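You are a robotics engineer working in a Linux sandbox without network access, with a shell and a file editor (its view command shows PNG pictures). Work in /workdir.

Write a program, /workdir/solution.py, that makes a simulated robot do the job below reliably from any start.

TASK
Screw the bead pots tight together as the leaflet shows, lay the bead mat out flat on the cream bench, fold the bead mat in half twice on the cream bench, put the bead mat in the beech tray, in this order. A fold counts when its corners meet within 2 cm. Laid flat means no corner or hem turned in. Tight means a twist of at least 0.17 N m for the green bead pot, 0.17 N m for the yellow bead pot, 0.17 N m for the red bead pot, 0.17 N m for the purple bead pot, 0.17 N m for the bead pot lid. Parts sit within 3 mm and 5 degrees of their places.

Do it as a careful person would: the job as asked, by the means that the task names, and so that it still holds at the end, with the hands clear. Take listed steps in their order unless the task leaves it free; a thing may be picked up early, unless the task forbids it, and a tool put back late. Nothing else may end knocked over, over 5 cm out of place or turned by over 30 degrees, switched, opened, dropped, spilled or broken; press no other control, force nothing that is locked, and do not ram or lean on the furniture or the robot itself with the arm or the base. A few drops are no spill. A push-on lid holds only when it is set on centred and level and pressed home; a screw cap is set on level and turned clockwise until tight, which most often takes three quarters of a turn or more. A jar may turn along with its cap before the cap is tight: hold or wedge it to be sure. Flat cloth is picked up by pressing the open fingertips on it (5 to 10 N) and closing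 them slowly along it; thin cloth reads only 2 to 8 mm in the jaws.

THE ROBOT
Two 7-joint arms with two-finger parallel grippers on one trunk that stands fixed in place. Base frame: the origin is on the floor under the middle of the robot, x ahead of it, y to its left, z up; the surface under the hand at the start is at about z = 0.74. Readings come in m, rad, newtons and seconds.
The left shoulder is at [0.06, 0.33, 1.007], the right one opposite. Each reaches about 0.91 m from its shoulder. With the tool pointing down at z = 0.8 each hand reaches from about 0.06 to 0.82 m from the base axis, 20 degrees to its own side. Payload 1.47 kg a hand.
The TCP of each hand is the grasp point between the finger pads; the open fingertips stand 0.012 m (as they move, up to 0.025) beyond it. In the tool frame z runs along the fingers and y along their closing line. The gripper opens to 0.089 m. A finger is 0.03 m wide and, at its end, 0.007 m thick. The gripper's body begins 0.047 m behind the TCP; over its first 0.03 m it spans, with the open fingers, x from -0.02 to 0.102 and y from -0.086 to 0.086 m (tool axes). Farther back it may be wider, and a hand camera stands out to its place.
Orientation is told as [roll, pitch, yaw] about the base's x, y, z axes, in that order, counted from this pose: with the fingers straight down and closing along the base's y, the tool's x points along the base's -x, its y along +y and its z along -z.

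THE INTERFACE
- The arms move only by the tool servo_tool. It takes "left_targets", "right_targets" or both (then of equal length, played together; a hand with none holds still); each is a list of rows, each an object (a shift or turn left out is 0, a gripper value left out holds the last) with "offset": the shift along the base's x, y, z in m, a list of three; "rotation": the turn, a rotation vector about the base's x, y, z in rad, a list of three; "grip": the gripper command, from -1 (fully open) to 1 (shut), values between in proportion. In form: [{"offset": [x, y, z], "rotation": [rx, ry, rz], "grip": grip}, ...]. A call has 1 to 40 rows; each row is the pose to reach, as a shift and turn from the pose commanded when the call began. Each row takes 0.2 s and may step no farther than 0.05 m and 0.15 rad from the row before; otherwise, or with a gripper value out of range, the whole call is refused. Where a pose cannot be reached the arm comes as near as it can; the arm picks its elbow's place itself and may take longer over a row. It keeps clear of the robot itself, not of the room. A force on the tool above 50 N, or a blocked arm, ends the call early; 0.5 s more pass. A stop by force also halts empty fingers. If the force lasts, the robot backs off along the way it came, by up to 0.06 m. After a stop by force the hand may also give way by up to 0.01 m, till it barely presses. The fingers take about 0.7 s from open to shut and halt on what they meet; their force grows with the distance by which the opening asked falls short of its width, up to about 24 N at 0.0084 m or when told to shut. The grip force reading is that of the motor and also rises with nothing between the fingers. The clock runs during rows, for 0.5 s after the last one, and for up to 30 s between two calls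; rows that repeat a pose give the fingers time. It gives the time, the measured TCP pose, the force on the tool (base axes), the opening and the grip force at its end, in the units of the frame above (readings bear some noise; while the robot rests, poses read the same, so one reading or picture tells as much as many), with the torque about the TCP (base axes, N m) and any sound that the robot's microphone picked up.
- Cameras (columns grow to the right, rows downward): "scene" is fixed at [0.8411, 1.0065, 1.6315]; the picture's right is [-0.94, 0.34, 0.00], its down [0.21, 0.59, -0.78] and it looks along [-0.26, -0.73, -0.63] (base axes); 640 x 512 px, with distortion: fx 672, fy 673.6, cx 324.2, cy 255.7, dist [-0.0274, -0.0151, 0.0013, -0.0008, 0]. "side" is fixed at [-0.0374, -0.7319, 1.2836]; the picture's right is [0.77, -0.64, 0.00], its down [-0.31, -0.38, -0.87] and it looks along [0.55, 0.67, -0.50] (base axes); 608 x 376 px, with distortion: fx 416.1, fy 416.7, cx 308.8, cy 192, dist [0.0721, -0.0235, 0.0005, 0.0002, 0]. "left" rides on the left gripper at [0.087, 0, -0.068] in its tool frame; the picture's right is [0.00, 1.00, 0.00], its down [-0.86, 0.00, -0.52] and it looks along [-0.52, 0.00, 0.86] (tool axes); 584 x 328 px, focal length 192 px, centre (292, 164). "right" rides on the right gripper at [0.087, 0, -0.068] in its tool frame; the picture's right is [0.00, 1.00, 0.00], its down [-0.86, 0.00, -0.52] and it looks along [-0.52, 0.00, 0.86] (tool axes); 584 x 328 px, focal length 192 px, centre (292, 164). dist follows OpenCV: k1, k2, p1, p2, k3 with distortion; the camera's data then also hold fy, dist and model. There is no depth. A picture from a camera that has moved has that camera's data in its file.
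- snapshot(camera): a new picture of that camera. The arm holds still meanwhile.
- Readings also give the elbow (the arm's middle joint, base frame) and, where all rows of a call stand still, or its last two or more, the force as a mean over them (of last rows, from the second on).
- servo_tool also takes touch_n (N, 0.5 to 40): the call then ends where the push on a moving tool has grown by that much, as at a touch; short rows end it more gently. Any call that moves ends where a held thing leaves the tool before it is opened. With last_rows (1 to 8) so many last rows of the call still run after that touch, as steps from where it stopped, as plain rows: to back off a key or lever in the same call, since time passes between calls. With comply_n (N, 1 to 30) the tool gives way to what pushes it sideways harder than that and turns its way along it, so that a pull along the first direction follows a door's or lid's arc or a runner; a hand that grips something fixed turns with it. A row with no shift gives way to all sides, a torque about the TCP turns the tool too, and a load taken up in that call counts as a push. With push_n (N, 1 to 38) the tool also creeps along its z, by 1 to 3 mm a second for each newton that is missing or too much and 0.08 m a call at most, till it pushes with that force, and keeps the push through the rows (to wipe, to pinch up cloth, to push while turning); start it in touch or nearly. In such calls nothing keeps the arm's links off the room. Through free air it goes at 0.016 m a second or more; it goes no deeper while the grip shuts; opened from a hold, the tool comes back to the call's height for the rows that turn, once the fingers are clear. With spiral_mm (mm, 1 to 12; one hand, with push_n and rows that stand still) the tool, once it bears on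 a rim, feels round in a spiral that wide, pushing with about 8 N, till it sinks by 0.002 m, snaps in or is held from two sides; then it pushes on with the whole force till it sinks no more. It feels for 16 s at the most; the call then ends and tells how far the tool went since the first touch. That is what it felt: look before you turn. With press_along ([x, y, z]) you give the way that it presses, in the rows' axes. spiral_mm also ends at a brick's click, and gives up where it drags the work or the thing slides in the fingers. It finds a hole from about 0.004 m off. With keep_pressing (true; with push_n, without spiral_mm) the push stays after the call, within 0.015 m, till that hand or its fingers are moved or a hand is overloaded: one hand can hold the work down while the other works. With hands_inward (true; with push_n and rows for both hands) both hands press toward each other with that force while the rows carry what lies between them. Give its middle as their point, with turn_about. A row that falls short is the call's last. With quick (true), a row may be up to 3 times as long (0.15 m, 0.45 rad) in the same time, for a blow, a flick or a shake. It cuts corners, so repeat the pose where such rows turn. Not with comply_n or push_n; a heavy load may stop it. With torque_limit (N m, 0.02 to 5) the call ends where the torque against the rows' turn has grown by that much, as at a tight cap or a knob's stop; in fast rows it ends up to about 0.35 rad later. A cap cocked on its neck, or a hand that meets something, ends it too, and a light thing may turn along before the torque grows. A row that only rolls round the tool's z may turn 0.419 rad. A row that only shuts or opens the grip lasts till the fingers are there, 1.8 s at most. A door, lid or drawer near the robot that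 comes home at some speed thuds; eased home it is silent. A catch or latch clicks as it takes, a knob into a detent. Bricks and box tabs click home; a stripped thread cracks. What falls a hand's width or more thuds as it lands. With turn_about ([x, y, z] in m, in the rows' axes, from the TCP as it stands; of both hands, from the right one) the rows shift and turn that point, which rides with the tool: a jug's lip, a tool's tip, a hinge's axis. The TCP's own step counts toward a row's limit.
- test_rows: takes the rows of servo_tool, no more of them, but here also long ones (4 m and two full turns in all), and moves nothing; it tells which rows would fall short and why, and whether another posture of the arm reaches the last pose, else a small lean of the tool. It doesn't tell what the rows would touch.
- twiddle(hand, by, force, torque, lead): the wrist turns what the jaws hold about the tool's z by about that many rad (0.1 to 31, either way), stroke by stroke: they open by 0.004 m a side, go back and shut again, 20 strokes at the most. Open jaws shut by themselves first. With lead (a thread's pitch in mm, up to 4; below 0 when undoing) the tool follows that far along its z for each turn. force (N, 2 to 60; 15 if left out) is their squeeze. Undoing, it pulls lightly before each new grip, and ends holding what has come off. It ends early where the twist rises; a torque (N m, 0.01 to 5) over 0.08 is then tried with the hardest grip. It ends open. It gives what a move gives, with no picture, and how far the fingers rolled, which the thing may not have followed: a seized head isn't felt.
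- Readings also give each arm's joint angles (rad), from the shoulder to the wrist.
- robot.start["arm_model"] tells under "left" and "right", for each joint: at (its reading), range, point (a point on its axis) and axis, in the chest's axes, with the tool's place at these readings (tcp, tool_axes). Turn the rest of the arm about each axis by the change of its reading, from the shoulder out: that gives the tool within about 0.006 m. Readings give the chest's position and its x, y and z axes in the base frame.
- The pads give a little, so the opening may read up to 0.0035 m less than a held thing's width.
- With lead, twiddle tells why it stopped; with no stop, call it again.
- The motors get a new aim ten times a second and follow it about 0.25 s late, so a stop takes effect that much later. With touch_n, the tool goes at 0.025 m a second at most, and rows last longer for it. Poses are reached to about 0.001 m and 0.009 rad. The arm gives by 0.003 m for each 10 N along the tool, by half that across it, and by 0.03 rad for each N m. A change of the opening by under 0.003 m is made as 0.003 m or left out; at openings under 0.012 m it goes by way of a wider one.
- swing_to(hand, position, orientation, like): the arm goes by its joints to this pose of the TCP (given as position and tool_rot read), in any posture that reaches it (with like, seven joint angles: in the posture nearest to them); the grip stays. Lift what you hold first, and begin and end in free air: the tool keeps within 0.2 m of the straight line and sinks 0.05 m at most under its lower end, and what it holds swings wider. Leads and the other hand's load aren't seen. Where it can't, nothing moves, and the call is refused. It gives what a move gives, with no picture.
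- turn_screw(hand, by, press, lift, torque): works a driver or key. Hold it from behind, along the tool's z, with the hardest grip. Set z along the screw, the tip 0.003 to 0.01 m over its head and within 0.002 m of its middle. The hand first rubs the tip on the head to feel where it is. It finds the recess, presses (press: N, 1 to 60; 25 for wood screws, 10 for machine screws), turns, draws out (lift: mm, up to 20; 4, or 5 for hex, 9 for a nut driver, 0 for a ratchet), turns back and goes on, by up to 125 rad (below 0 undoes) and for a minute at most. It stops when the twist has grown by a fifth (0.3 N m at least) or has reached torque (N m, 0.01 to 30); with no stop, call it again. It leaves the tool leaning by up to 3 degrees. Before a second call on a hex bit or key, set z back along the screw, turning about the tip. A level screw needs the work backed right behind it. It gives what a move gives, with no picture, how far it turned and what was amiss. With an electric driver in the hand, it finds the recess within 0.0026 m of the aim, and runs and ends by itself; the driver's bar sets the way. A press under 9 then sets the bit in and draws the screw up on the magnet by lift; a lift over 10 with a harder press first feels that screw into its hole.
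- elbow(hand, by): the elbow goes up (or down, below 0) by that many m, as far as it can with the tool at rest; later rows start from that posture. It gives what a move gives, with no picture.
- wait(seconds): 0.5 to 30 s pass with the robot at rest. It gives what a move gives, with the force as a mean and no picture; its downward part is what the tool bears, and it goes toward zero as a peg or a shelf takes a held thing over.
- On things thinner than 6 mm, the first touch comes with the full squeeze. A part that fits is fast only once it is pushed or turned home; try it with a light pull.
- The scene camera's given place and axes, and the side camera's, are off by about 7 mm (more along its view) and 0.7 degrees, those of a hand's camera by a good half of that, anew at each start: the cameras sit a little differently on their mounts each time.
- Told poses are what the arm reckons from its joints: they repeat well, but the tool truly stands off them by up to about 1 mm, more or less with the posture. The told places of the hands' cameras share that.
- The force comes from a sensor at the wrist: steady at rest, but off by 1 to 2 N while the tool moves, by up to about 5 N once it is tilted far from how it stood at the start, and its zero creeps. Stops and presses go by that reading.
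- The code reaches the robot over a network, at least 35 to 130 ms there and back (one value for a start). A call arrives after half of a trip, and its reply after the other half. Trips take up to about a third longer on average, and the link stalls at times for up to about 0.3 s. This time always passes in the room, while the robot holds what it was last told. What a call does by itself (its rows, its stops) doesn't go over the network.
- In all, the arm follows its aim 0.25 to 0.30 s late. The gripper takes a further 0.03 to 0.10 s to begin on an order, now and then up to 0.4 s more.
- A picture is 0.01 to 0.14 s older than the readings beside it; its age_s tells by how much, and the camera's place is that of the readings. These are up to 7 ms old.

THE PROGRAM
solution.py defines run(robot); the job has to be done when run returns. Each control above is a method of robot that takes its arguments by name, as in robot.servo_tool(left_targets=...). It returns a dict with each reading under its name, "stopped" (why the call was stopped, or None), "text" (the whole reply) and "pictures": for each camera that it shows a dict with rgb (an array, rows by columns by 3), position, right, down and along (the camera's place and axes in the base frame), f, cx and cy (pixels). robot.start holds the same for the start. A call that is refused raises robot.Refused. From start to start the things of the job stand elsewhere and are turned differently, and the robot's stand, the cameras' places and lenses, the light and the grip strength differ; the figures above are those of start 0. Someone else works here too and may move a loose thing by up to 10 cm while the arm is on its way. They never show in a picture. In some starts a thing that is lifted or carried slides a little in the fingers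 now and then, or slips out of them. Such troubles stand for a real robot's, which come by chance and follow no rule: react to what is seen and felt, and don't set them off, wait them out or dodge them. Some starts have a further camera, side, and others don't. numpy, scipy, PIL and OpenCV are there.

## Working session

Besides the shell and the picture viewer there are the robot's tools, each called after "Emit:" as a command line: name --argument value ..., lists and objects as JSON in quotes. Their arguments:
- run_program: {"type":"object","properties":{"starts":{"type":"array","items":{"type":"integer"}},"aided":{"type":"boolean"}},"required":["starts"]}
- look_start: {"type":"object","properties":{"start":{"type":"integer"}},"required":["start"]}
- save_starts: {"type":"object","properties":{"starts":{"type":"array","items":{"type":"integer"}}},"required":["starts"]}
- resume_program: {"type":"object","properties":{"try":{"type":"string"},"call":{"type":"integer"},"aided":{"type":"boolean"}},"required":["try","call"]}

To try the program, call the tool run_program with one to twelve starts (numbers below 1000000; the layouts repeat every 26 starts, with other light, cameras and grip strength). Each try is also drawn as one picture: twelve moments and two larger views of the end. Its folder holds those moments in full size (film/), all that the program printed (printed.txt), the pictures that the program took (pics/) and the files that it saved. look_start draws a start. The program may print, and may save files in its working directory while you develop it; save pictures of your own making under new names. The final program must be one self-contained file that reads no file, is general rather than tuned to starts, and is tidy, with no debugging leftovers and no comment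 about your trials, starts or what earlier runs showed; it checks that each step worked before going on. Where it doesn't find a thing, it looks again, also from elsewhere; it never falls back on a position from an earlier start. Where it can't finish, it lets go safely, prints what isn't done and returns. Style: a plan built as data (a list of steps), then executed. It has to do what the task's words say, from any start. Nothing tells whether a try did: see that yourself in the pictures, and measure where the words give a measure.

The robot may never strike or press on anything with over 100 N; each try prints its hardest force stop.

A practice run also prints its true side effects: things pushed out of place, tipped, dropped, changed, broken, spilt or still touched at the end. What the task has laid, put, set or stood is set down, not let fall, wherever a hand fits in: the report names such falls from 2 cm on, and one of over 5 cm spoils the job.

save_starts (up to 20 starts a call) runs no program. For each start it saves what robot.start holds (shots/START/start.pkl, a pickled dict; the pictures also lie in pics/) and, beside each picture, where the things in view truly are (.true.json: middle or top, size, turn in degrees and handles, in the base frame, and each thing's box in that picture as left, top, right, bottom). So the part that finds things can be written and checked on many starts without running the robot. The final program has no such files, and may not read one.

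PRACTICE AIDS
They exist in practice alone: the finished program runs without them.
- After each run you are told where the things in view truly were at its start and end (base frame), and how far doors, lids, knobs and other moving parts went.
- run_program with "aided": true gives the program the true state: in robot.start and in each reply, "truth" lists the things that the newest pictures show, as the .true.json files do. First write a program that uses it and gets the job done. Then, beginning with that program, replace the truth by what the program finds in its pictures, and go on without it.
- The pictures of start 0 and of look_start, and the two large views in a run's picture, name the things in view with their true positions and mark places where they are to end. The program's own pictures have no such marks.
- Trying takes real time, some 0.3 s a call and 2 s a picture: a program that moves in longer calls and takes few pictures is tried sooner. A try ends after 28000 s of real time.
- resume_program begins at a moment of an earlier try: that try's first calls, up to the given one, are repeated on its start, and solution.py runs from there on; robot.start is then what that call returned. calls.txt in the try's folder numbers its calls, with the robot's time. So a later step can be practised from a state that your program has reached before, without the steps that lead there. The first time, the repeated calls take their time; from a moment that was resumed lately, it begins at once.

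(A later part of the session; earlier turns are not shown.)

```bash
cd /workdir/dev; cat src/00_head.py src/10_motion.py src/35_shape.py src/40_scene.py src/50_worker.py
```

```text
"""Screw the bead pots into a tower, lay the bead mat flat, fold it twice, put it in the tray."""
import itertools
import math
from dataclasses import dataclass, replace

import cv2
import numpy as np
from scipy import ndimage, optimize
from scipy.spatial.transform import Rotation

BENCH_Z = 0.74
SIDES = ("left", "right")
SHOULDER = {"left": np.array([0.06, 0.33, 1.007]), "right": np.array([0.06, -0.33, 1.007])}
OUTWARD = {"left": 1.0, "right": -1.0}
FULL_OPENING = 0.0888

BENCH_SIZE = np.array([0.60, 1.22])
LEAFLET_WIDTH, LEAFLET_DEPTH, LEAFLET_HEIGHT = 0.42, 0.195, 0.265
TRAY_SIZE, TRAY_HEIGHT, TRAY_FLOOR, TRAY_HUE = np.array([0.26, 0.23]), 0.025, 0.005, 58
MAT_LONG, MAT_SHORT, MAT_HUE = 0.35, 0.25, -105
POT_RADIUS, BEAD_RADIUS, BEAD_HEIGHT, POT_PITCH = 0.025, 0.021, 0.025, 0.026


@dataclass(frozen=True)
class Part:
    """A pot or the lid; hue and strength are those of its colour against the cream bench."""
    name: str
    hue: float
    strength: float
    height: float = 0.031


BLUE = Part("blue bead pot", -110, 0.60)
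LID = Part("bead pot lid", -103, 0.14, 0.013)
TOWER = (BLUE, Part("green bead pot", 178, 0.38), Part("yellow bead pot", 80, 0.55),
         Part("red bead pot", 20, 0.52), Part("purple bead pot", -64, 0.48), LID)


class Trouble(Exception):
    """A step could not be finished."""


class Setback(Trouble):
    """The mat slipped or came to lie badly, so that some of the work has to be done again."""


def unit(v):
    v = np.asarray(v, float)
    return v / max(np.linalg.norm(v), 1e-9)


def dist(a, b):
    return float(np.linalg.norm(np.asarray(a, float) - np.asarray(b, float)))


def heading(v):
    return math.atan2(v[1], v[0])


def toward(angle):
    return np.array([math.cos(angle), math.sin(angle)])


def wrap(angle):
    return (angle + math.pi) % math.tau - math.pi


def above(xy, height):
    """The point (or points) at a height over the bench."""
    xy = np.asarray(xy, float)[..., :2]
    return np.concatenate([xy, np.broadcast_to(BENCH_Z + np.asarray(height), xy.shape[:-1])[..., None]], -1)


# ---------------------------------------------------------------- moving the arms

TOOL_DOWN = np.diag([-1.0, 1.0, -1.0])
REACH_MARGIN = 0.012
USUAL_POSTURE = {"left": [1.3, -0.45, -0.9, 2.2, -0.4, 1.2, -2.55], "right": [1.2, -0.25, -0.7, 2.2, -0.2, 1.2, -2.55]}


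@dataclass(frozen=True)
class Pose:
    """A place of the TCP. Yaw is not wrapped; a positive pitch raises the hand's camera."""
    at: np.ndarray
    yaw: float
    pitch: float = 0.0
    width: float = None
    roll: float = 0.0

    @property
    def angles(self):
        return np.array([self.roll, self.pitch, self.yaw])

    @property
    def axes(self):
        return Rotation.from_euler("xyz", self.angles).as_matrix() @ TOOL_DOWN

    @property
    def height(self):
        return float(self.at[2] - BENCH_Z)

    def raised(self, by, **changes):
        return replace(self, at=self.at + (0.0, 0.0, by), **changes)

    def over(self, xy, height=None, **changes):
        return replace(self, at=above(xy, self.height if height is None else height), **changes)

    def steps_to(self, goal, step, turn):
        roll, _, yaw = goal.angles - self.angles
        steepest = max(abs(math.sin(pose.pitch)) for pose in (self, goal))
        angle = math.sqrt(dist(self.angles, goal.angles) ** 2 + 2 * abs(roll * yaw) * steepest)
        return max(1, math.ceil(dist(self.at, goal.at) / step), math.ceil(angle / turn))

    def blend(self, goal, count):
        """Evenly spaced poses on the way to the goal, which is the last of them."""
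        shares = np.arange(1, count + 1)[:, None] / count
        return [Pose(at, yaw, pitch, goal.width, roll) for at, (roll, pitch, yaw) in
                zip(self.at + shares * (goal.at - self.at), self.angles + shares * (goal.angles - self.angles))]


def tip_length(width):
    """How far the fingertips stand beyond the TCP at an opening."""
    return math.sqrt(0.055 ** 2 - (0.0355 - (FULL_OPENING - width) / 2) ** 2) - 0.030


def grip_value(width):
    return float(np.clip(1 - 2 * width / FULL_OPENING, -1, 1))


def spare_reach(side, at, along=(0.0, 0.0, -1.0)):
    """How much the arm could still stretch with the TCP at a point (or points) and the fingers along a line."""
    along = np.asarray(along)
    out = at - 0.247 * along - SHOULDER[side]
    across = out - (out * along).sum(-1, keepdims=True) * along
    across /= np.maximum(np.linalg.norm(across, axis=-1, keepdims=True), 1e-6)
    return 0.645 - np.linalg.norm(out - 0.076 * across, axis=-1)


def reaches(side, *poses):
    return all(spare_reach(side, pose.at, pose.axes[:, 2]) > REACH_MARGIN for pose in poses)


def leaned(side, pose):
    """An upright pose, with the fingers leaning away from the shoulder as far as the reach demands."""
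    ahead = toward(bearing(side, pose.at) - pose.yaw)
    for lean in np.sin(np.arange(0.0, 1.1, 0.05)):
        roll = math.asin(lean * ahead[1])
        leaning = replace(pose, roll=roll, pitch=-math.asin(lean * ahead[0] / math.cos(roll)))
        if reaches(side, leaning):
            break
    return leaning


def bearing(side, xy):
    return heading(np.asarray(xy)[:2] - SHOULDER[side][:2])


def yaw_range(side, xy):
    """The yaws that the wrist takes with ease over a place, lowest first."""
    ahead = bearing(side, xy)
    ends = ahead + OUTWARD[side] * np.array([0.0, 5.5])
    return float(ends.min()), float(ends.max())


def yaws_like(side, xy, yaw, period=math.tau):
    low, high = yaw_range(side, xy)
    first = low + (yaw - low) % period
    return [float(y) for y in np.arange(first, high + 1e-9, period)]


class Arms:
    """The robot's controls in terms of absolute poses."""

    def __init__(self, robot):
        self.robot = robot
        self.now = robot.start

    def call(self, control, **arguments):
        """Runs a control; returns why it ended early, if it did."""
        self.now = getattr(self.robot, control)(**arguments)
        return self.now["stopped"] or ("out of reach" if "out of reach" in self.now["text"] else None)

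    def read(self, side, name):
        return np.array(self.now[f"{side}_{name}"], float)

    def at(self, side):
        return self.read(side, "position")

    def opening(self, side):
        return float(self.read(side, "opening"))

    def axes(self, side):
        return Rotation.from_euler("xyz", self.read(side, "tool_rot")).as_matrix() @ TOOL_DOWN

    def pose(self, side):
        roll, pitch, yaw = self.read(side, "tool_rot")
        rough = OUTWARD[side] * (self.read(side, "joint angles")[6] + math.pi)
        return Pose(self.at(side), rough + wrap(yaw - rough), pitch, None, roll)

    def sampled(self, paths, step):
        """The paths of one or both hands, cut into rows of equal count."""
        last = {side: self.pose(side) for side in paths}
        rows = {side: [] for side in paths}
        for leg in zip(*paths.values()):
            goals = dict(zip(paths, leg))
            count = max(last[side].steps_to(goal, step, 0.135) for side, goal in goals.items())
            for side, goal in goals.items():
                rows[side] += last[side].blend(goal, count)
            last = goals
        return rows

    def follow(self, paths, step=0.04, settle=0, **options):
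        """Moves through lists of poses, {side: [pose, ...]}; returns why it stopped early, if so."""
        rows = {side: poses + poses[-1:] * settle for side, poses in self.sampled(paths, step).items()}
        origin = {side: (self.at(side), self.axes(side)) for side in rows}
        while any(rows.values()):
            count = min(self.rows_in_call(poses, origin[side][1]) for side, poses in rows.items())
            targets = {f"{side}_targets": [self.row(pose, *origin[side]) for pose in poses[:count]]
                       for side, poses in rows.items()}
            stopped = self.call("servo_tool", **targets, **options)
            if stopped:
                return stopped
            origin = {side: (poses[count - 1].at, poses[count - 1].axes) for side, poses in rows.items()}
            rows = {side: poses[count:] for side, poses in rows.items()}
        return None

    @staticmethod
    def rows_in_call(poses, axes):
        turns = [Rotation.from_matrix(pose.axes @ axes.T).magnitude() for pose in poses[:40]]
        return next((i for i, turn in enumerate(turns) if turn > 2.95), len(turns))

    @staticmethod
    def row(pose, at, axes):
        row = {"offset": (pose.at - at).tolist(),
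               "rotation": Rotation.from_matrix(pose.axes @ axes.T).as_rotvec().tolist()}
        if pose.width is not None:
            row["grip"] = grip_value(pose.width)
        return row

    def go(self, side, *poses, **options):
        return self.follow({side: list(poses)}, **options)

    def go_exactly(self, side, pose, step=0.02):
        stopped = self.go(side, pose, step=step, settle=1)
        if not stopped and dist(self.at(side), pose.at) > 0.0005:
            stopped = self.go(side, pose, settle=1)
        return stopped

    def rows(self, side, rows, **options):
        return self.call("servo_tool", **{f"{side}_targets": rows}, **options)

    def grip(self, side, width):
        self.rows(side, [{"grip": grip_value(width)}])
        return self.opening(side)

    def roll(self, angles, step=0.4, settle=0, **options):
        """Turns upright tools on the spot, {side: angle}, anticlockwise from above if positive."""
        count = max(1, math.ceil(max(map(abs, angles.values())) / step))
        shares = np.minimum(np.arange(1, count + settle + 1) / count, 1)
        return self.call("servo_tool", **{f"{side}_targets": [{"rotation": [0, 0, angle * share]} for share in shares]
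                                          for side, angle in angles.items()}, **options)

    def weigh(self, side):
        """The downward pull on a hand at rest."""
        self.rows(side, [{}] * 4)
        return -float(self.read(side, "ft_force")[2])

    def awkward(self, side):
        """Whether the arm stands mirrored or with its elbow locked straight."""
        joints = self.read(side, "joint angles")
        return joints[3] < 0.25 or abs(wrap(joints[0] - USUAL_POSTURE[side][0])) > 1.9

    def raise_elbow(self, side):
        """Lifts the elbow if it has sagged to one side of the line from the shoulder to the hand."""
        ahead = toward(bearing(side, self.at(side) - 0.247 * self.axes(side)[:, 2]))
        elbow = self.read(side, "elbow") - SHOULDER[side]
        if abs(ahead[0] * elbow[1] - ahead[1] * elbow[0]) > 0.14:
            note("   elbow", side, self.read(side, "elbow"), self.read(side, "joint angles"))  # dev
            self.call("elbow", hand=side, by=max(0.28 - elbow[2], 0.02))
            note("   elbow", side, self.read(side, "elbow"), self.read(side, "joint angles"))  # dev

    def resettle(self, side, at):
        self.call("swing_to", hand=side, position=list(at), orientation=[0.0, 0.0, 0.0], like=USUAL_POSTURE[side])

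    def ease(self, side):
        """Takes a push back, so that the arm no longer springs."""
        for _ in range(3):
            if self.read(side, "ft_force")[2] > 2.5:
                self.rows(side, [{}] * 3, push_n=1)


# ---------------------------------------------------------------- the mat's outline

@dataclass(frozen=True)
class Tip:
    """A corner of the mat's outline, with the two ways in which the outline leaves it."""
    xy: np.ndarray
    arms: np.ndarray

    @property
    def inward(self):
        return unit(self.arms.sum(0))

    @property
    def angle(self):
        return math.acos(np.clip(self.arms[0] @ self.arms[1], -1, 1))

    def arms_toward(self, xy):
        """The arms, that one first which points more nearly at a place."""
        return self.arms[np.argsort(-self.arms @ (xy - self.xy))]


class Shape:
    """The mat's outline on the bench, from the cells that it covers in every view."""

    def __init__(self, views, grid, height=0.002):
        points = above(grid.points, height)
        share = np.min([np.where(view.sample(view.clear, points) > 0.99, view.sample(mat_share(view), points), np.inf)
                        for view in views], axis=0)
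        self.grid, self.unseen = grid, np.isinf(share)
        covered = cv2.GaussianBlur(np.where(self.unseen, 0, share).astype(np.float32), (0, 0), 0.7) > 0.5
        self.mask = ndimage.binary_fill_holes(largest_patch(covered))
        self.share = self.mask.sum() * grid.cell ** 2 / (MAT_LONG * MAT_SHORT)
        contours = cv2.findContours(self.mask.astype(np.uint8), cv2.RETR_EXTERNAL, cv2.CHAIN_APPROX_NONE)[0]
        self.rim = grid.place(contours[0][:, 0, ::-1]) if contours else np.zeros((1, 2))

    @property
    def found(self):
        return self.share > 0.1

    @property
    def whole(self):
        """Whether the views show the mat and all of its rim."""
        return self.found and (ndimage.binary_dilation(self.mask, iterations=2) & self.unseen).sum() < 12

    @property
    def centre(self):
        return self.grid.points[self.mask].mean(0)

    @property
    def box(self):
        """The least rectangle about the outline; its longer side comes first and points to the left."""
        centre, size, degrees = cv2.minAreaRect(self.rim.astype(np.float32))
        return Box(np.array(centre), np.sort(size)[::-1], math.radians(degrees + 90 * (size[1] > size[0])) % math.pi)

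    @property
    def corners(self):
        """The outermost points toward the box's corners: near left, near right, far right and far left."""
        local = self.box.local(self.rim)
        return self.rim[[np.argmax(local @ signs) for signs in ((1, 1), (-1, 1), (-1, -1), (1, -1))]]

    @property
    def sides(self):
        """The lengths between the corners: near, right, far and left."""
        return np.linalg.norm(self.corners - np.roll(self.corners, -1, 0), axis=1)

    @property
    def dents(self):
        """How far the outline strays from the straight lines between its corners."""
        quad = self.corners.astype(np.float32)
        return max(abs(cv2.pointPolygonTest(quad, tuple(point), True)) for point in self.rim)

    @property
    def squared(self):
        """Whether all four corners are sharp, as they are when none is turned in."""
        return all(any(dist(tip.xy, corner) < 0.01 for tip in self.tips(widest=1.95)) for corner in self.corners)

    def tips(self, span=0.03, widest=2.3):
        """The outline's corners, the sharpest first."""
        count = round(span / self.grid.cell / 1.1)
        ahead, behind = (np.roll(self.rim, shift, 0) - self.rim for shift in (-count, count))
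        angles = (np.arctan2(*behind.T[::-1]) - np.arctan2(*ahead.T[::-1])) % math.tau
        if cv2.contourArea(self.rim.astype(np.float32), oriented=True) < 0:
            angles = math.tau - angles
        angles = ndimage.gaussian_filter1d(angles, 1.0, mode="wrap")
        sharpest = (angles == ndimage.minimum_filter1d(angles, 2 * count - 1, mode="wrap")) & (angles < widest)
< truncated lines 377-396 >
..., -0.25)])
MARGIN = 0.014
MAT_HEIGHT = 0.065


def hand_balls(poses, width, hang=0.0):
    """Balls (x, y, z, radius) that cover a hand at each pose, with a round load that hangs so far under it."""
    at = np.array([pose.at for pose in poses])[:, None]
    axes = Rotation.from_euler("xyz", [pose.angles for pose in poses]).as_matrix() @ TOOL_DOWN
    centres = at + (HAND_BALLS[:, :3] + np.outer(HAND_BALLS[:, 4], (0, width, 0))) @ axes.transpose(0, 2, 1)
    radii = HAND_BALLS[:, 3]
    if hang:
        rims = np.array([(*(POT_RADIUS * toward(angle)), -depth) for angle in np.arange(10) * math.tau / 10
                         for depth in np.arange(hang, 0.0, -0.03)])
        centres, radii = np.concatenate([centres, at + rims], 1), np.concatenate([radii, np.full(len(rims), 0.001)])
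    return np.concatenate([centres, np.broadcast_to(radii[:, None], (*centres.shape[:2], 1))], -1)


def apart(balls, others):
    """The gap between each ball of one set and each of another."""
    return np.linalg.norm(balls[..., None, :3] - others[:, :3], axis=-1) - balls[..., 3:] - others[:, 3]


def prism_gap(aside, over):
    """The distance from an upright solid, given that from its side and that from its top."""
    return np.hypot(np.maximum(aside, 0), np.maximum(over, 0)) + np.minimum(np.maximum(aside, over), 0)


class Scene:
    """What is known of the things on the bench. The tower is listed under its lowest part."""

    def __init__(self, bench, leaflet, tray):
        self.bench, self.leaflet, self.tray = bench, leaflet, tray
        self.grid = Grid(bench.low, bench.high, 0.005)
        self.from_mat = np.ones(self.grid.points.shape[:2])
        self.mat_at = bench.centre - (0.1, 0.0)
        self.places = {}
        self.stack = [BLUE]

    def note_mat(self, covered):
        if covered.any():
            self.from_mat = ndimage.distance_transform_edt(~covered) * self.grid.cell
            self.mat_at = self.grid.points[covered].mean(0)

    def stack_of(self, part):
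        return self.stack if part is BLUE else [part]

    def top_of(self, part):
        """The topmost part of what stands in this part's place, and the height of its foot."""
        return levels(self.stack_of(part))[0]

    def height(self, part):
        top, foot = self.top_of(part)
        return foot + top.height

    def gap(self, balls, ignore=None):
        """Each ball's distance from the nearest hard thing."""
        xy, height = balls[..., :2], balls[..., 2] - BENCH_Z
        depth, across = np.moveaxis(self.leaflet.local(xy), -1, 0)
        face = 0.86 * (0.6 * height - depth - LEAFLET_DEPTH / 2)
        gaps = [prism_gap(prism_gap(np.abs(across) - LEAFLET_WIDTH / 2, face), height - LEAFLET_HEIGHT),
                prism_gap(self.tray.outside(xy), height - TRAY_HEIGHT)]
        gaps += [prism_gap(np.linalg.norm(xy - place, axis=-1) - POT_RADIUS, height - self.height(part))
                 for part, place in self.places.items() if part is not ignore]
        return np.min(gaps, axis=0) - balls[..., 3]

    def mat_gap(self, balls):
        aside = self.grid.value(self.from_mat, np.clip(balls[..., :2], self.grid.low, self.grid.points[-1, -1]))
        return prism_gap(aside, balls[..., 2] - BENCH_Z - MAT_HEIGHT) - balls[..., 3]

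    def room(self, xy, ignore=None):
        """How far a place is from other things and from the bench's edge."""
        low = np.concatenate([above(xy, 0.0), np.zeros((*xy.shape[:-1], 1))], -1)
        return np.min([self.gap(low, ignore), self.mat_gap(low), -self.bench.outside(xy)], axis=0)


def ways(start, goal):
    """Lists of poses that lead from one pose to another: straight, or level by way of one point."""
    yield [goal]
    rings = [end.at[:2] + radius * toward(angle) for end, radius in ((goal, 0.11), (goal, 0.17), (start, 0.13))
             for angle in np.arange(10) * math.tau / 10]
    for level in (0.0, 0.035, 0.065, 0.11, 0.17, 0.23):
        level += min(start.height, goal.height)
        first, second = max(level, start.height), max(level, goal.height)
        for via in (start.at[:2], goal.at[:2], *rings):
            for turned in (goal, start):
                yield [start.over(start.at, first), turned.over(via, first), turned.over(via, second),
                       goal.over(goal.at, second), goal]


def way_cost(start, way, loaded):
    """Its length; with a load, the stretches count more the higher they run."""
    return sum((dist(a.at, b.at) + 0.03 * dist(a.angles, b.angles)) * (1 + loaded * 12 * (a.height + b.height))
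               for a, b in zip([start, *way], way))


def route(scene, side, start, goal, width, hang, other):
    """The cheapest way that keeps clear of the things and of the balls of the other hand, or None."""
    def gaps(poses):
        balls = hand_balls(poses, width, hang)
        return np.stack([scene.gap(balls).min(1), scene.mat_gap(balls).min(1), apart(balls, other).min((1, 2)) - 0.02])

    ends = gaps([start, goal])
    for way in sorted(ways(start, goal), key=lambda way: way_cost(start, way, bool(hang))):
        if not all(pose.at[0] > 0.2 and reaches(side, pose) for pose in way[1:-1]):
            continue
        poses = [pose for a, b in zip([start, *way], way) for pose in a.blend(b, a.steps_to(b, 0.015, 0.2))]
        away = np.array([[dist(pose.at, end.at) for pose in poses] for end in (start, goal)])
        needed = np.minimum(MARGIN, (ends[:, :, None] + 0.15 * np.maximum(away - 0.04, 0)).min(1) - 0.002)
        if (gaps(poses) >= needed).all():
            return way
    return None


# ---------------------------------------------------------------- the worker

def other_side(side):
    return SIDES[1 - SIDES.index(side)]


class Worker:
    """The robot together with what it has learnt of the scene."""

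    def __init__(self, robot):
        self.arms = Arms(robot)
        self.cameras = {side: Camera(robot.start["pictures"][side]) for side in SIDES}
        self.sightings, self.landmarks = [], {}
        self.scene = None
        self.hang = dict.fromkeys(SIDES, 0.0)
        self.pinches = {}
        self.trailing = np.zeros(2)

    def look(self, side):
        view = View(self.arms.robot.snapshot(camera=side)["pictures"][side], self.cameras[side])
        if self.scene:
            view.hide(leaflet_corners(self.scene.leaflet))
        return view

    def balls(self, side):
        return hand_balls([self.arms.pose(side)], self.arms.opening(side), self.hang[side])[0]

    def travel(self, side, goal, settle=1):
        """Moves a hand through free air; returns why it stopped early, if it did."""
        arms = self.arms
        width = max(arms.opening(side), goal.width or 0.0)
        way = route(self.scene, side, arms.pose(side), goal, width, self.hang[side], self.balls(other_side(side)))
        if way is None:
            raise Trouble(f"the {side} hand finds no free way")
        note("travel", side, [(p.at.round(3).tolist(), round(p.yaw, 1)) for p in way])  # dev
        way = [replace(pose, width=goal.width) for pose in way]
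        stopped = arms.go(side, *way, step=0.03 if self.hang[side] else 0.04, settle=settle)
        if stopped == "out of reach" and arms.awkward(side) and not self.hang[side]:
            arms.resettle(side, self.rest_pose(side).at)
        note("   travel end", arms.read(side, "elbow"), arms.read(side, "joint angles"))  # dev
        if not self.hang[side]:
            arms.raise_elbow(side)
        return stopped

    def rest_pose(self, side):
        outward = OUTWARD[side]
        aside = np.clip(outward * self.scene.bench.centre[1] + 0.55, 0.15, 0.6)
        return Pose(above((0.3, outward * aside), 0.23), outward * 0.9, width=FULL_OPENING)

    def rest(self, side):
        if dist(self.arms.at(side), self.rest_pose(side).at) > 0.03:
            self.travel(side, self.rest_pose(side), settle=0)

    def outline(self, view, part, guess):
        return Outline(view, self.scene.stack_of(part), guess)

    def outline_place(self, view, part, guess, reach=0.012):
        """The exact place of a part, or of the tower, that stands near a guess, or None."""
        xy, contrast = self.outline(view, part, guess).fit(reach)
        DEV["n"] > 13 and note("   fit", part.name, contrast)  # dev
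        return xy if contrast > 0.17 and np.abs(xy - guess).max() < reach else None

    def add_sighting(self, view, part, xy):
        landmark = self.landmarks.setdefault(part, len(self.sightings))
        self.sightings.append(Sighting(view, landmark, xy, *self.outline(view, part, xy).stretches(xy)))

    def calibrate(self):
        if self.sightings:
            places = calibrate(list(self.cameras.values()), self.sightings)
            self.scene.places.update({part: places[landmark] for part, landmark in self.landmarks.items()})

    def moved(self, part, xy=None):
        """Notes a part's new place, or that it has none."""
        self.landmarks.pop(part, None)
        self.scene.places.pop(part, None)
        if xy is not None:
            self.scene.places[part] = np.array(xy[:2])

    def recognise(self, views, part, grid):
        free = (self.scene.leaflet.outside(grid.points) > 0.01) & (self.scene.bench.outside(grid.points) < -0.012)
        return spot(views, self.scene.stack_of(part), grid, free)

    def keep_track(self, view, part):
        """Notes it if a view shows that a part was moved; returns how surely it shows the part."""
        last = self.scene.places[part]
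        xy, sure = self.recognise([view], part, Grid.around(last, 0.16, 0.003))
        if dist(xy, last) > 0.03 and sure > 0.6:
            note("moved", part.name, last, xy, sure)  # dev
            self.moved(part, xy)
        return (xy, sure) if dist(xy, self.scene.places[part]) < 0.03 else (last, 0.0)

    def locate(self, side, part, close=False):
        """Looks at a part from where the hand is and keeps track of its neighbours; returns its place or None."""
        view = self.look(side)
        for neighbour, xy in list(self.scene.places.items()):
            if neighbour is not part and dist(xy, self.arms.at(side)[:2]) < 0.2:
                self.keep_track(view, neighbour)
        for neighbour, xy in self.scene.places.items():
            if dist(xy, view.origin[:2]) < dist(self.scene.places[part], view.origin[:2]):
                view.hide(can_corners(xy, self.scene.height(neighbour)))
        if self.hang[side]:
            view.hide(can_corners(self.arms.at(side)[:2], 0.02) + (0, 0, self.arms.pose(side).height - self.hang[side]))
        xy = self.outline_place(view, part, self.scene.places[part], 0.009) if close else None
        if xy is None and not self.hang[side]:
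            rough, sure = self.keep_track(view, part)
            xy = self.outline_place(view, part, rough, 0.014) if sure > 0.42 else None
        if xy is None:
            return None
        if dist(xy, self.scene.places[part]) > 0.005:
            self.moved(part, xy)
        self.add_sighting(view, part, xy)
        self.calibrate()
        self.scene.places[part] = self.outline(view, part, xy).fit(0.004)[0]
        return self.scene.places[part]

    def lookouts(self):
        """Poses from which the hands, between them, see the whole bench."""
        near, middle = self.scene.bench.low[0], self.scene.bench.centre[1]
        for forward, aside in ((0.2, 0.3), (0.2, 0.0), (0.2, -0.3), (0.36, 0.42), (0.36, -0.42), (0.08, 0.12)):
            xy = np.array([near + forward, middle + aside])
            side = "left" if xy[1] > -0.02 else "right"
            while not reaches(side, Pose(above(xy, 0.22), 0.0)):
                xy += 0.02 * unit(SHOULDER[side][:2] - xy)
            yield side, Pose(above(xy, 0.22), bearing(side, xy) + OUTWARD[side] * 0.1, 0.15, FULL_OPENING)

    def search(self, part):
        """Looks round the bench till a part is seen."""
        for side in SIDES:
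            if self.arms.pose(side).height < 0.2:
                self.arms.go(side, self.arms.pose(side).over(self.arms.at(side), 0.21))
        views, grid = [], Grid(self.scene.bench.low, self.scene.bench.high, 0.003)
        for side, pose in self.lookouts():
            self.rest(other_side(side))
            self.travel(side, pose)
            views.append(self.look(side))
            xy, sure = self.recognise(views, part, grid)
            note("search", part.name, xy, sure)  # dev
            if sure > 0.62:
                break
        if sure < 0.35:
            raise Trouble(f"the {part.name} is nowhere to be seen")
        self.moved(part, xy)

    def map_mat(self, views):
        """Notes where the heaped mat lies."""
        scene = self.scene
        covered = fused(views, scene.grid, mat_share, 0.02)[0] > 0.45
        if BLUE in scene.places:
            covered &= np.linalg.norm(scene.grid.points - scene.places[BLUE], axis=-1) > 0.036
        scene.note_mat(largest_patch(covered & (scene.leaflet.outside(scene.grid.points) > 0)))


def survey(worker):
    """Looks over the bench from several sides, finds the things and calibrates the hands' cameras."""
    arms = worker.arms
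    views = [View(arms.robot.start["pictures"][side], worker.cameras[side]) for side in SIDES]
    middle = (arms.at("left")[1] + arms.at("right")[1]) / 2 - 0.04
    for side in SIDES:
        if arms.awkward(side):
            arms.resettle(side, arms.at(side) + (-0.03, OUTWARD[side] * 0.08, 0.05))
    for shift in (0.0, 0.08, -0.08):
        arms.follow({side: [Pose(above((0.42, middle + shift + OUTWARD[side] * 0.3), 0.27), 0.0, 0.25, FULL_OPENING)]
                     for side in SIDES}, settle=1)
        views += [worker.look(side) for side in SIDES]
        arms.follow({side: [Pose(above((0.47, middle + shift - 0.04 + OUTWARD[side] * 0.2), 0.17), OUTWARD[side] * 0.8)]
                     for side in SIDES})
        for turn in (2.2, 1.7):
            arms.roll({side: OUTWARD[side] * turn for side in SIDES}, settle=1)
            views += [worker.look(side) for side in SIDES]
        arms.roll({side: OUTWARD[side] * -2.9 for side in SIDES})
        bench = find_bench(views)
        leaflet, tray = (find(views, bench) if bench else None for find in (find_leaflet, find_tray))
        if leaflet and tray:
            break
    else:
        raise Trouble("the bench, the leaflet or the tray is not to be seen")
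    worker.scene = Scene(bench, leaflet, tray)
    for view in views:
        view.hide(leaflet_corners(leaflet))
    for part in TOWER:
        xy, sure = worker.recognise(views, part, Grid(bench.low, bench.high, 0.003))
        note("survey", part.name, xy, sure, off(part, xy))  # dev
        if sure > 0.45:
            worker.moved(part, xy)
            for view in views:
                if (exact := worker.outline_place(view, part, xy)) is not None:
                    worker.add_sighting(view, part, exact)
    worker.calibrate()
    worker.map_mat(views)
    for part in TOWER:
        if part not in worker.scene.places:
            worker.search(part)
```

```bash
cd /workdir/dev; cat x/lib.py x/bed.py x/b3.py devlog.py; cat sm.sh ml.sh; cat mm.py
```

```text
def side_shot(robot, name, at, size=(150, 200)):
    try: p = robot.snapshot(camera="side")["pictures"]
    except robot.Refused: p = robot.snapshot(camera="scene")["pictures"]
    p = list(p.values())[0]
    d = np.array(at) - p["position"]; u = p["cx"] + p["f"] * (d @ p["right"]) / (d @ p["along"]); v = p["cy"] + p["f"] * (d @ p["down"]) / (d @ p["along"])
    im = cv2.getRectSubPix(np.ascontiguousarray(p["rgb"]), size, (float(u), float(v)))
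    cv2.imwrite(f"m{DEV['n']:03d}.png", cv2.resize(im, None, fx=2, fy=2, interpolation=cv2.INTER_CUBIC)[..., ::-1]); note(name, mat_state())
def quick(a, sides, offs, rots=None):
    rots = rots or [(0, 0, 0)] * len(offs)
    return a.call("servo_tool", quick=True, **{s + "_targets": [{"offset": list(map(float, o)), "rotation": list(map(float, r))} for o, r in zip(offs, rots)] for s in sides})
def closeup(w, side):
    v = w.arms.robot.snapshot(camera=side)["pictures"][side]["rgb"]
    cv2.imwrite(f"m{DEV['n']:03d}.png", cv2.resize(np.ascontiguousarray(v[60:300, 152:432]), None, fx=1.5, fy=1.5, interpolation=cv2.INTER_CUBIC)[..., ::-1]); note("closeup", mat_state())
def clear_pots(w):
    """test bed only: sets the pots along the bench's ends, by the truth"""
    a, s = w.arms, w.scene
    w.landmarks.clear(); w.sightings.clear()
    for part in TOWER: s.places[part] = np.array(DEV["truth"][part.name]["centre"][:2])
    for part in sorted(TOWER, key=lambda p: s.places[p][0]) + [None] + list(TOWER):
        if part is None: w.rest("left"); w.rest("right"); DEV["robot"].snapshot(camera="scene"); continue
        if abs(DEV["truth"][part.name]["centre"][1] - s.bench.centre[1]) > .49: continue
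        for attempt in range(2):
            DEV["robot"].snapshot(camera="scene") if attempt else None
            xy = s.places[part] = np.array(DEV["truth"][part.name]["centre"][:2])
            found = grasps(w, part, SIDES, (0.0, 0.35, 0.6, -0.35, 0.8, 1.0))
            if not found: break
            _, side, pose = found[0]
            if dist(xy, a.at(other_side(side))[:2]) < .35: w.rest(other_side(side))
            w.travel(side, pose.raised(.05), settle=0); a.go(side, pose, step=.02)
            if abs(a.grip(side, 0.0) - .05) > .005:
                a.grip(side, .075); a.go(side, pose.raised(.06)); continue
            w.moved(part)
            pts = s.grid.points
            score = OUTWARD[side] * pts[..., 1] + .35 * pts[..., 0] - 5 * (s.room(pts) < .033) - 5 * ~upright_reach(side, pts)
            to = s.grid.best(score)[0]
            pose = replace(pose, width=None)
            goal = Pose(above(to, hang_of(s, part)), min(yaws_like(side, to, math.pi / 2, math.pi), key=lambda y: abs(y - pose.yaw)))
            a.go(side, pose.raised(.09), goal.raised(.09), goal.raised(.003), step=.045); a.grip(side, .056); a.go(side, goal.raised(.08))
            w.moved(part, to); break
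def bed(robot):
    w = Worker(robot); survey(w); clear_pots(w); note("STEP lay"); return w
def resumed(robot):
    w = bare_worker(robot)
    for part in TOWER:
        if part.name in DEV["truth"] and len(w.scene.stack) == 1: w.scene.places[part] = np.array(DEV["truth"][part.name]["centre"][:2])
    return w
def MAIN(robot):
    global LAYING_MOVES
    w = bed(robot); LAYING_MOVES = 9
    steps = PLAN[[s.action for s in PLAN].index(lay_flat):]
    for attempt in range(3):
        try:
            for step in steps:
                note("STEP", step.words); step.action(w, *step.arguments)
            return
        except Setback as e:
            note("setback", e); abandon_mat(w)
            if DEV["t"] > 560: return
import time, traceback, pickle
np.set_printoptions(precision=4, suppress=True, linewidth=200)
DEV = {"truth": {}, "t": 0.0, "n": 0, "robot": None, "f": None, "pic": 0}
def note(*a):
    if DEV["f"] is None: DEV["f"] = open("log.txt", "w")
    print(f"[{DEV['n']} {DEV['t']:.0f}s]", *[round(x, 4) if isinstance(x, float) else x for x in a], file=DEV["f"], flush=True)
def off(part, xy):
    t = DEV["truth"].get(part.name)
    return None if t is None or xy is None else ("err", ((np.array(xy) - t["centre"][:2]) * 1000).round(1).tolist())
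def state():
    if "truth" not in DEV["robot"].start: return ""
    DEV["robot"].snapshot(camera="left"); DEV["robot"].snapshot(camera="right")
    T = [DEV["truth"].get(p.name) for p in TOWER]; b = T[0]
    on = [t for t in T if t and dist(t["centre"][:2], b["centre"][:2]) < .03]
    return (f"B{[round(v * 1000) for v in np.subtract(b['centre'], (0, 0, .74))]}/{b['tilt']:.0f} ".replace(", ", ",") +
            " ".join(f"{(u['centre'][2] - l['centre'][2]) * 1000:.0f}:{(l['yaw'] - u['yaw']) % 360:.0f}" for l, u in zip(on, on[1:])) +
            f" top{((np.array(on[-1]['centre']) - b['centre'])[:2] * 1000).round().astype(int).tolist()}/{on[-1]['tilt']:.0f}")
class Proxy:
    def __init__(self, robot): self.r = robot; self.start = robot.start; self.Refused = robot.Refused; self.keep(robot.start)
    def keep(self, r):
        for t in r.get("truth", []):
            if "centre" in t: DEV["truth"][t["name"]] = t
        DEV["t"] = r.get("time_s", DEV["t"])
    def __getattr__(self, name):
        def f(**k):
            r = getattr(self.r, name)(**k); DEV["n"] += 1; self.keep(r)
            if r.get("stopped") and "force on the tool changed" not in r["stopped"] and "torque" not in r["stopped"] or "out of reach" in r["text"]:
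                note("  !", name, r.get("stopped"), [l for l in r["text"].splitlines() if "out of reach" in l])
            for l in r["text"].splitlines():
                if "sound" in l.lower() or "heard" in l.lower(): note("  ~", l)
            return r
        return f
_run = run
def run(robot):
    DEV["robot"] = Proxy(robot)
    try: MAIN(DEV["robot"])
    except Exception:
        note(traceback.format_exc()[-400:]); print(traceback.format_exc().splitlines()[-1])
    note("END", state(), "cpu", time.process_time())
MAIN = _run
def mat_truth():
    t = DEV["truth"].get("bead mat")
    return None if t is None else np.array(t["own_corners"]) - (0, 0, .74)
def mat_state(fresh=False):
    if "truth" not in DEV["robot"].start: return ""
    if fresh: DEV["robot"].snapshot(camera="scene")
    t = DEV["truth"].get("bead mat"); c = mat_truth()
    d = lambda i, j: round(dist(c[i], c[j]) * 1000)
    return f"open {t['lies_open']} top {round((t['top_z'] - .74) * 1000)} d01,23,03,12,02,13 {[d(0,1), d(2,3), d(0,3), d(1,2), d(0,2), d(1,3)]} " + str((c * 1000).round().astype(int).tolist()).replace(" ", "")
def show(worker, views, shape, tag=None):
    c = shape.centre if shape.found else np.array([.45, 0]); g = Grid.around(c, (.18, .24), .0012)
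    im = np.dstack([fused(views[:1], g, lambda v: v.rgb[..., k])[0] for k in range(3)]); seen = views[0].sample(views[0].clear, above(g.points, 0.)) > .9
    im[~seen] = np.dstack([fused(views, g, lambda v: v.rgb[..., k])[0] for k in range(3)])[~seen]
    im = np.ascontiguousarray((255 * (im / 255).clip(0, 1) ** .75).astype(np.uint8)); px = lambda p: tuple(((np.array(p)[:2] - g.low) / g.cell)[::-1].round().astype(int).tolist())
    for p in shape.rim[::4]: cv2.circle(im, px(p), 0, (255, 255, 255), -1)
    for t in shape.tips(): cv2.circle(im, px(t.xy), 5, (0, 0, 0), 1)
    if mat_truth() is not None:
        for q, col in zip(mat_truth(), [(255, 0, 0), (0, 255, 0), (255, 255, 0), (255, 0, 255)]): cv2.circle(im, px(q), 2, col, -1)
    cv2.imwrite(f"m{DEV['n']:03d}.png", im[::-1, ::-1, ::-1])
    g = Grid.around(c, (.2, .3), .002); P = above(g.points, .002)
    np.savez_compressed(f"o{DEV['n']:03d}.npz", low=g.low, truth=mat_truth() if mat_truth() is not None else np.zeros((4, 3)), origins=[v.origin for v in views],
        maps=[np.where(v.sample(v.clear, P) > .99, np.clip(v.sample(mat_share(v), P), 0, 2) * 100, 255).astype(np.uint8) for v in views])
    note("mat", "area", round(shape.share, 3), shape.whole, mat_state())
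def bare_worker(robot):
    """a worker for resumed experiments: the scene from the truth"""
    class R: pass
    start = dict(robot.start); start["pictures"] = {s: robot.snapshot(camera=s)["pictures"][s] for s in SIDES}; robot.start = start
    w = Worker(robot); r = robot.snapshot(camera="scene"); T = {t["name"] + "/top" * ("top" in t): t for t in r["truth"]}
    T.update(DEV["truth"]); T.setdefault("beech tray", {"centre": [.418, -.386], "yaw": -90})
    b = Box(np.array(T["cream bench/top"]["top"][:2]), BENCH_SIZE); t = T["beech tray"]
    w.scene = Scene(b, Box(np.array([b.low[0] + .388 + LEAFLET_DEPTH / 2, b.centre[1]]), np.array([LEAFLET_DEPTH, LEAFLET_WIDTH])),
                    Box(np.array(t["centre"][:2]), TRAY_SIZE, math.radians(t["yaw"] + 90)))
    if BLUE.name in T and LID.name in T and dist(T[BLUE.name]["centre"][:2], T[LID.name]["centre"][:2]) < .02:
        w.scene.stack = list(TOWER); w.scene.places[BLUE] = np.array(T[BLUE.name]["centre"][:2])
    w.scene.mat_at = np.array(T['bead mat']['centre'][:2])
    return w
def show_notch(view, notch):
    g2 = Grid.around(notch, (.09, .12), .0006); L = view.sample(view.light, above(g2.points, .003))
    im = np.clip(128 + (ndimage.gaussian_filter(L, 1) - ndimage.gaussian_filter(L, 8)) * 1200, 0, 255).astype(np.uint8)
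    cv2.imwrite(f"m{DEV['n']:03d}.png", np.dstack([im] * 3)[::-1, ::-1])
def gaps():
    c = mat_truth()
    if c is None: return None
    D = [[dist(a, b) for b in c] for a in c]
    return round(1000 * (max(D[0][3], D[1][2]) if D[0][1] > .25 and D[2][3] > .25 else np.max(D)))
#!/bin/bash
# one line a run: the acts and how open the mat lay before each
for d in /workdir/runs/$1; do echo "$(basename $d | sed s/start//): $(sed -n '/STEP lay/,$p' $d/log.txt | awk '/mat area/{o=$8; n=substr($1,2)} /ACT/{printf "%s:%s %s, ", n, o, substr($4,1,4)} /shows/{printf "s%s ", $4} /\] span/{printf "[%.2f] ", $4} /STEP fold.*once/{printf "%s:%s FLAT ", n, o} /folded\?/{printf "%s:GAP%s ", n, $NF} /in tray/{printf "tray%.3f ", $5} /out of reach/{printf "r "; next} /left the tool/{printf "slip "; next} /setback|Trouble|Refused|Error|!/{s=$0; sub(/^\[[0-9]+ [0-9]+s\] */,"",s); printf "<%s> ", substr(s,1,40)} /END/{t=$2} END{printf "end %s %s", o, t}')"; done
#!/bin/bash
# ml.sh run [drop] [width]: the log from the mat on
for d in /workdir/runs/$1; do echo "== $(basename $d)"; if grep -q 'STEP lay' $d/log.txt; then sed -n '/STEP lay/,$p' $d/log.txt; else tail -12 $d/log.txt; fi | grep -Ev "travel|elbow|${2:-stretch}" | sed -E "s/ +/ /g; s/ bead (pot|mat)//g; s/np.float64//g; s/d01,23,03,12,02,13 //; s/, /,/g; s/'//g; s/^\[([0-9]+) [0-9]+s\]/\1/" | cut -c1-${3:-150}; done
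# sheet of the mat pictures of runs: mm.py [cols] [scale] run[:from[:to]] ...
import sys
from u import *
a=sys.argv[1:]; cols=int(a.pop(0)); sc=float(a.pop(0)); ims=[]; labs=[]
for r in a:
    r,*rg=r.split(':'); lo=int(rg[0]) if rg else 0; hi=int(rg[1]) if len(rg)>1 else 9999
    for d in sorted(glob.glob(f'/workdir/runs/{r}*' if 'start' not in r else f'/workdir/runs/{r}')):
        fs=sorted(glob.glob(d+'/m[0-9]*.png'),key=lambda f:int(os.path.basename(f)[1:-4]))
        if lo<0: fs=fs[lo:]
        for f in fs:
            n=int(os.path.basename(f)[1:-4])
            if lo<=n<=hi: ims.append(cv2.resize(cv2.imread(f)[...,::-1],None,fx=sc,fy=sc,interpolation=cv2.INTER_AREA)); labs.append(os.path.basename(d).replace('start','')+f':{n}')
save('s',sheet(ims,cols,labs))
```

```bash
cd /workdir/dev; grep -n "def smooth" -A22 /tmp/src_044/80_mat.py; grep -n "def mat_line" -A8 src/*.py; sed -n 80,94p src/35_shape.py; sed -n 1,14p src/40_scene.py; grep -n "def tighten" -A60 src/60_pots.py | head -100
```

```text
127:def smooth(worker, shape, far):
128-    """Draws the two corners of the near or the far hem apart."""
129-    left, right = shape.corners[[3, 2] if far else [0, 1]]
130-    strokes = {}
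131-    for side, corner, other in (("left", left, right), ("right", right, left)):
132-        outward = unit(corner - shape.centre)
133-        strokes[side] = corner - 0.022 * outward, 0.035 * unit(unit(corner - other) + 0.5 * outward)
134-    stroke(worker, strokes)
135-
136-
137-def lies_flat(scene, shape):
138-    """Whether the outline is the whole mat's, with no corner or hem missing from it, and is on the bench."""
139-    short = np.tile((MAT_LONG, MAT_SHORT), 2) - shape.sides
140-    note("flat?", round(shape.share, 3), (short * 1000).round(), round(shape.dents * 1000))  # dev
141-    return shape.share > 0.95 and short.max() < 0.013 and shape.dents < 0.009 and scene.bench.outside(shape.rim).max() < 0
142-
143-
144-def lay_flat(worker):
145-    pass
146-
147-
148-# ---------------------------------------------------------------- folding the mat and putting it away
149-
src/60_pots.py:346:def mat_line(scene):
src/60_pots.py-347-    """The y about which the mat is laid out: as near straight ahead as the tray allows."""
src/60_pots.py-348-    return max(0.0, scene.tray.corners[:, 1].max() + 0.23)
src/60_pots.py-349-
src/60_pots.py-350-
        ahead, behind = (np.roll(self.rim, shift, 0) - self.rim for shift in (-count, count))
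        angles = (np.arctan2(*behind.T[::-1]) - np.arctan2(*ahead.T[::-1])) % math.tau
        if cv2.contourArea(self.rim.astype(np.float32), oriented=True) < 0:
            angles = math.tau - angles
        angles = ndimage.gaussian_filter1d(angles, 1.0, mode="wrap")
        sharpest = (angles == ndimage.minimum_filter1d(angles, 2 * count - 1, mode="wrap")) & (angles < widest)
        return [Tip(self.rim[i], np.array([unit(ahead[i]), unit(behind[i])]))
                for i in sorted(np.flatnonzero(sharpest), key=lambda i: angles[i])]


def largest_patch(mask):
    labels, count = ndimage.label(mask)
    return labels == 1 + np.argmax(np.bincount(labels.ravel(), minlength=2)[1:]) if count else mask


# ---------------------------------------------------------------- room to move

# Balls that cover a hand, in tool axes: x, y, z, radius, and the share of the opening that adds to y.
HAND_BALLS = np.array(
    [(x, sign * y, z, radius, sign * 0.5) for sign in (1, -1) for x, y, z, radius in (
        (0.009, 0.005, 0.016, 0.006), (-0.009, 0.005, 0.016, 0.006), (0.008, 0.007, 0.002, 0.009),
        (-0.008, 0.007, 0.002, 0.009), (0.0, 0.014, -0.022, 0.018), (0.0, 0.026, -0.048, 0.020))]
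    + [(x, y, -0.072, 0.026, 0.0) for x in (0.04, 0.078) for y in (-0.02, 0.02)]
    + [(0.0, y, -0.075, 0.028, 0.0) for y in (-0.04, 0.0, 0.04)]
    + [(-0.032, y, -0.098, 0.024, 0.0) for y in (-0.015, 0.015)]
    + [(0.0, 0.0, z, 0.047, 0.0) for z in (-0.135, -0.17, -0.21, -0.25)])
MARGIN = 0.014
MAT_HEIGHT = 0.065

266:def tightening_place(scene, near):
267-    grid = Grid(scene.bench.low + 0.07, scene.bench.high - 0.07, 0.02)
268-    places = grid.points.reshape(-1, 2)
269-    places = places[(spare_reach("left", above(places, 0.22)) > 0.03) & (places[:, 0] > 0.34) & (places[:, 1] < 0.42)]
270-
271-    def cost(xy):
272-        poses = holder_poses(xy)
273-        balls = np.concatenate([hand_balls(poses, FULL_OPENING).reshape(-1, 4), [(*above(xy, 0.02), 0.04)],
274-                                [(*above(xy, 0.2), 0.11)]])
275-        gap = min(scene.gap(balls, BLUE).min(), scene.mat_gap(balls).min())
276-        return (100 * max(0.02 - gap, 0) + 9 * (not reaches("right", *poses)) + dist(xy, near)
277-                + 2 * dist(xy, (0.47, 0.02)))
278-
279-    return min(places, key=cost)
280-
281-
282:def tighten(worker):
283-    """One hand holds the lowest pot while the other twists the lid, which tightens every joint between them."""
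284-    arms, scene = worker.arms, worker.scene
285-    for _ in range(5):
286-        if "left" not in hands_for(scene.places[BLUE]):
287-            shift(worker, BLUE, np.array([0.45, 0.1]))
288-        place = tightening_place(scene, scene.places[BLUE])
289-        square = yaws_like("left", place, HOLDER.yaw)[-1]
290-        if not pick(worker, BLUE, lambda: grasps(worker, BLUE, ["left"], liked=lambda hand: square + 0.9)):
291-            continue
292-        hang = worker.hang["left"]
293-        waiting, holding = holder_poses(place)
294-        if carry(worker, "left", BLUE, Pose(above(place, hang + 0.008), square + 0.9)):
295-            worker.travel("right", waiting.raised(0.1))
296-            arms.go("right", waiting, step=0.025)
297-            arms.go("left", Pose(above(place, hang + HOLDER.height - 0.006), square + 0.9), step=0.012, settle=1)
298-            tight = holds(worker, "left") and twist_held(worker, holding, square)
299-            arms.go("right", waiting, step=0.02)
300-            if holds(worker, "left"):
301-                arms.go("left", arms.pose("left").over(place, hang + 0.012), step=0.012)
302-            worker.rest("right")
303-            if holds(worker, "left"):
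304-                put_down(worker, "left", BLUE, parking_place(scene) if tight else place)
305-            else:
306-                worker.hang["left"] = 0.0
307-                worker.search(BLUE)
308-            if tight:
309-                return
310-    raise Trouble("the tower could not be tightened")
311-
312-
313-def twist_held(worker, holding, square):
314-    """Closes the right hand on the lifted tower and twists with the left; returns whether the twist was reached."""
315-    arms = worker.arms
316-    top, twist = arms.pose("left"), 0.0
317-    if not arms.go("right", holding, step=0.015, settle=1, touch_n=10):
318-        slack = arms.read("left", "ft_torque")[2]
319-        arms.grip("right", 0.0)
320-        note("holding", arms.read("left", "ft_force"), arms.read("right", "ft_force"), slack, arms.read("right", "elbow"), state())  # dev
321-        for _ in range(30):
322-            if twist > TIGHT_TWIST or not holds(worker, "left") or abs(arms.opening("right") - 2 * POT_RADIUS) > 0.004:
323-                break
324-            if arms.pose("left").yaw < square - 0.8:
325-                arms.grip("left", 0.062)
326-                arms.roll({"left": top.yaw - arms.pose("left").yaw})
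327-                arms.go_exactly("left", top)
328-                arms.grip("left", 0.0)
329-            arms.roll({"left": -0.3 if twist < 0.25 else -0.15}, step=0.075, settle=1)
330-            twist = arms.read("left", "ft_torque")[2] - slack
331-            note("twist", round(twist, 3), round(arms.pose("left").yaw - square, 2), arms.read("right", "ft_torque"), state())  # dev
332-    arms.grip("right", FULL_OPENING)
333-    return twist > TIGHT_TWIST
334-
335-
336-def parking_place(scene):
337-    """Where the finished tower is farthest from the work on the mat."""
338-    points, near, line = scene.grid.points, scene.bench.low[0], mat_line(scene)
339-    work = [Box(np.array([near + 0.18, line - 0.2]), np.array([0.40, 0.84])),
340-            Box(np.array([near + 0.1, line + 0.2]), np.array([0.26, 0.44]))]
341-    score = (np.min([np.minimum(box.outside(points), 0.22) for box in work] + [scene.from_mat], axis=0)
342-             + 3 * np.minimum(scene.room(points, BLUE), 0.06) - ~upright_reach("left", points))
```

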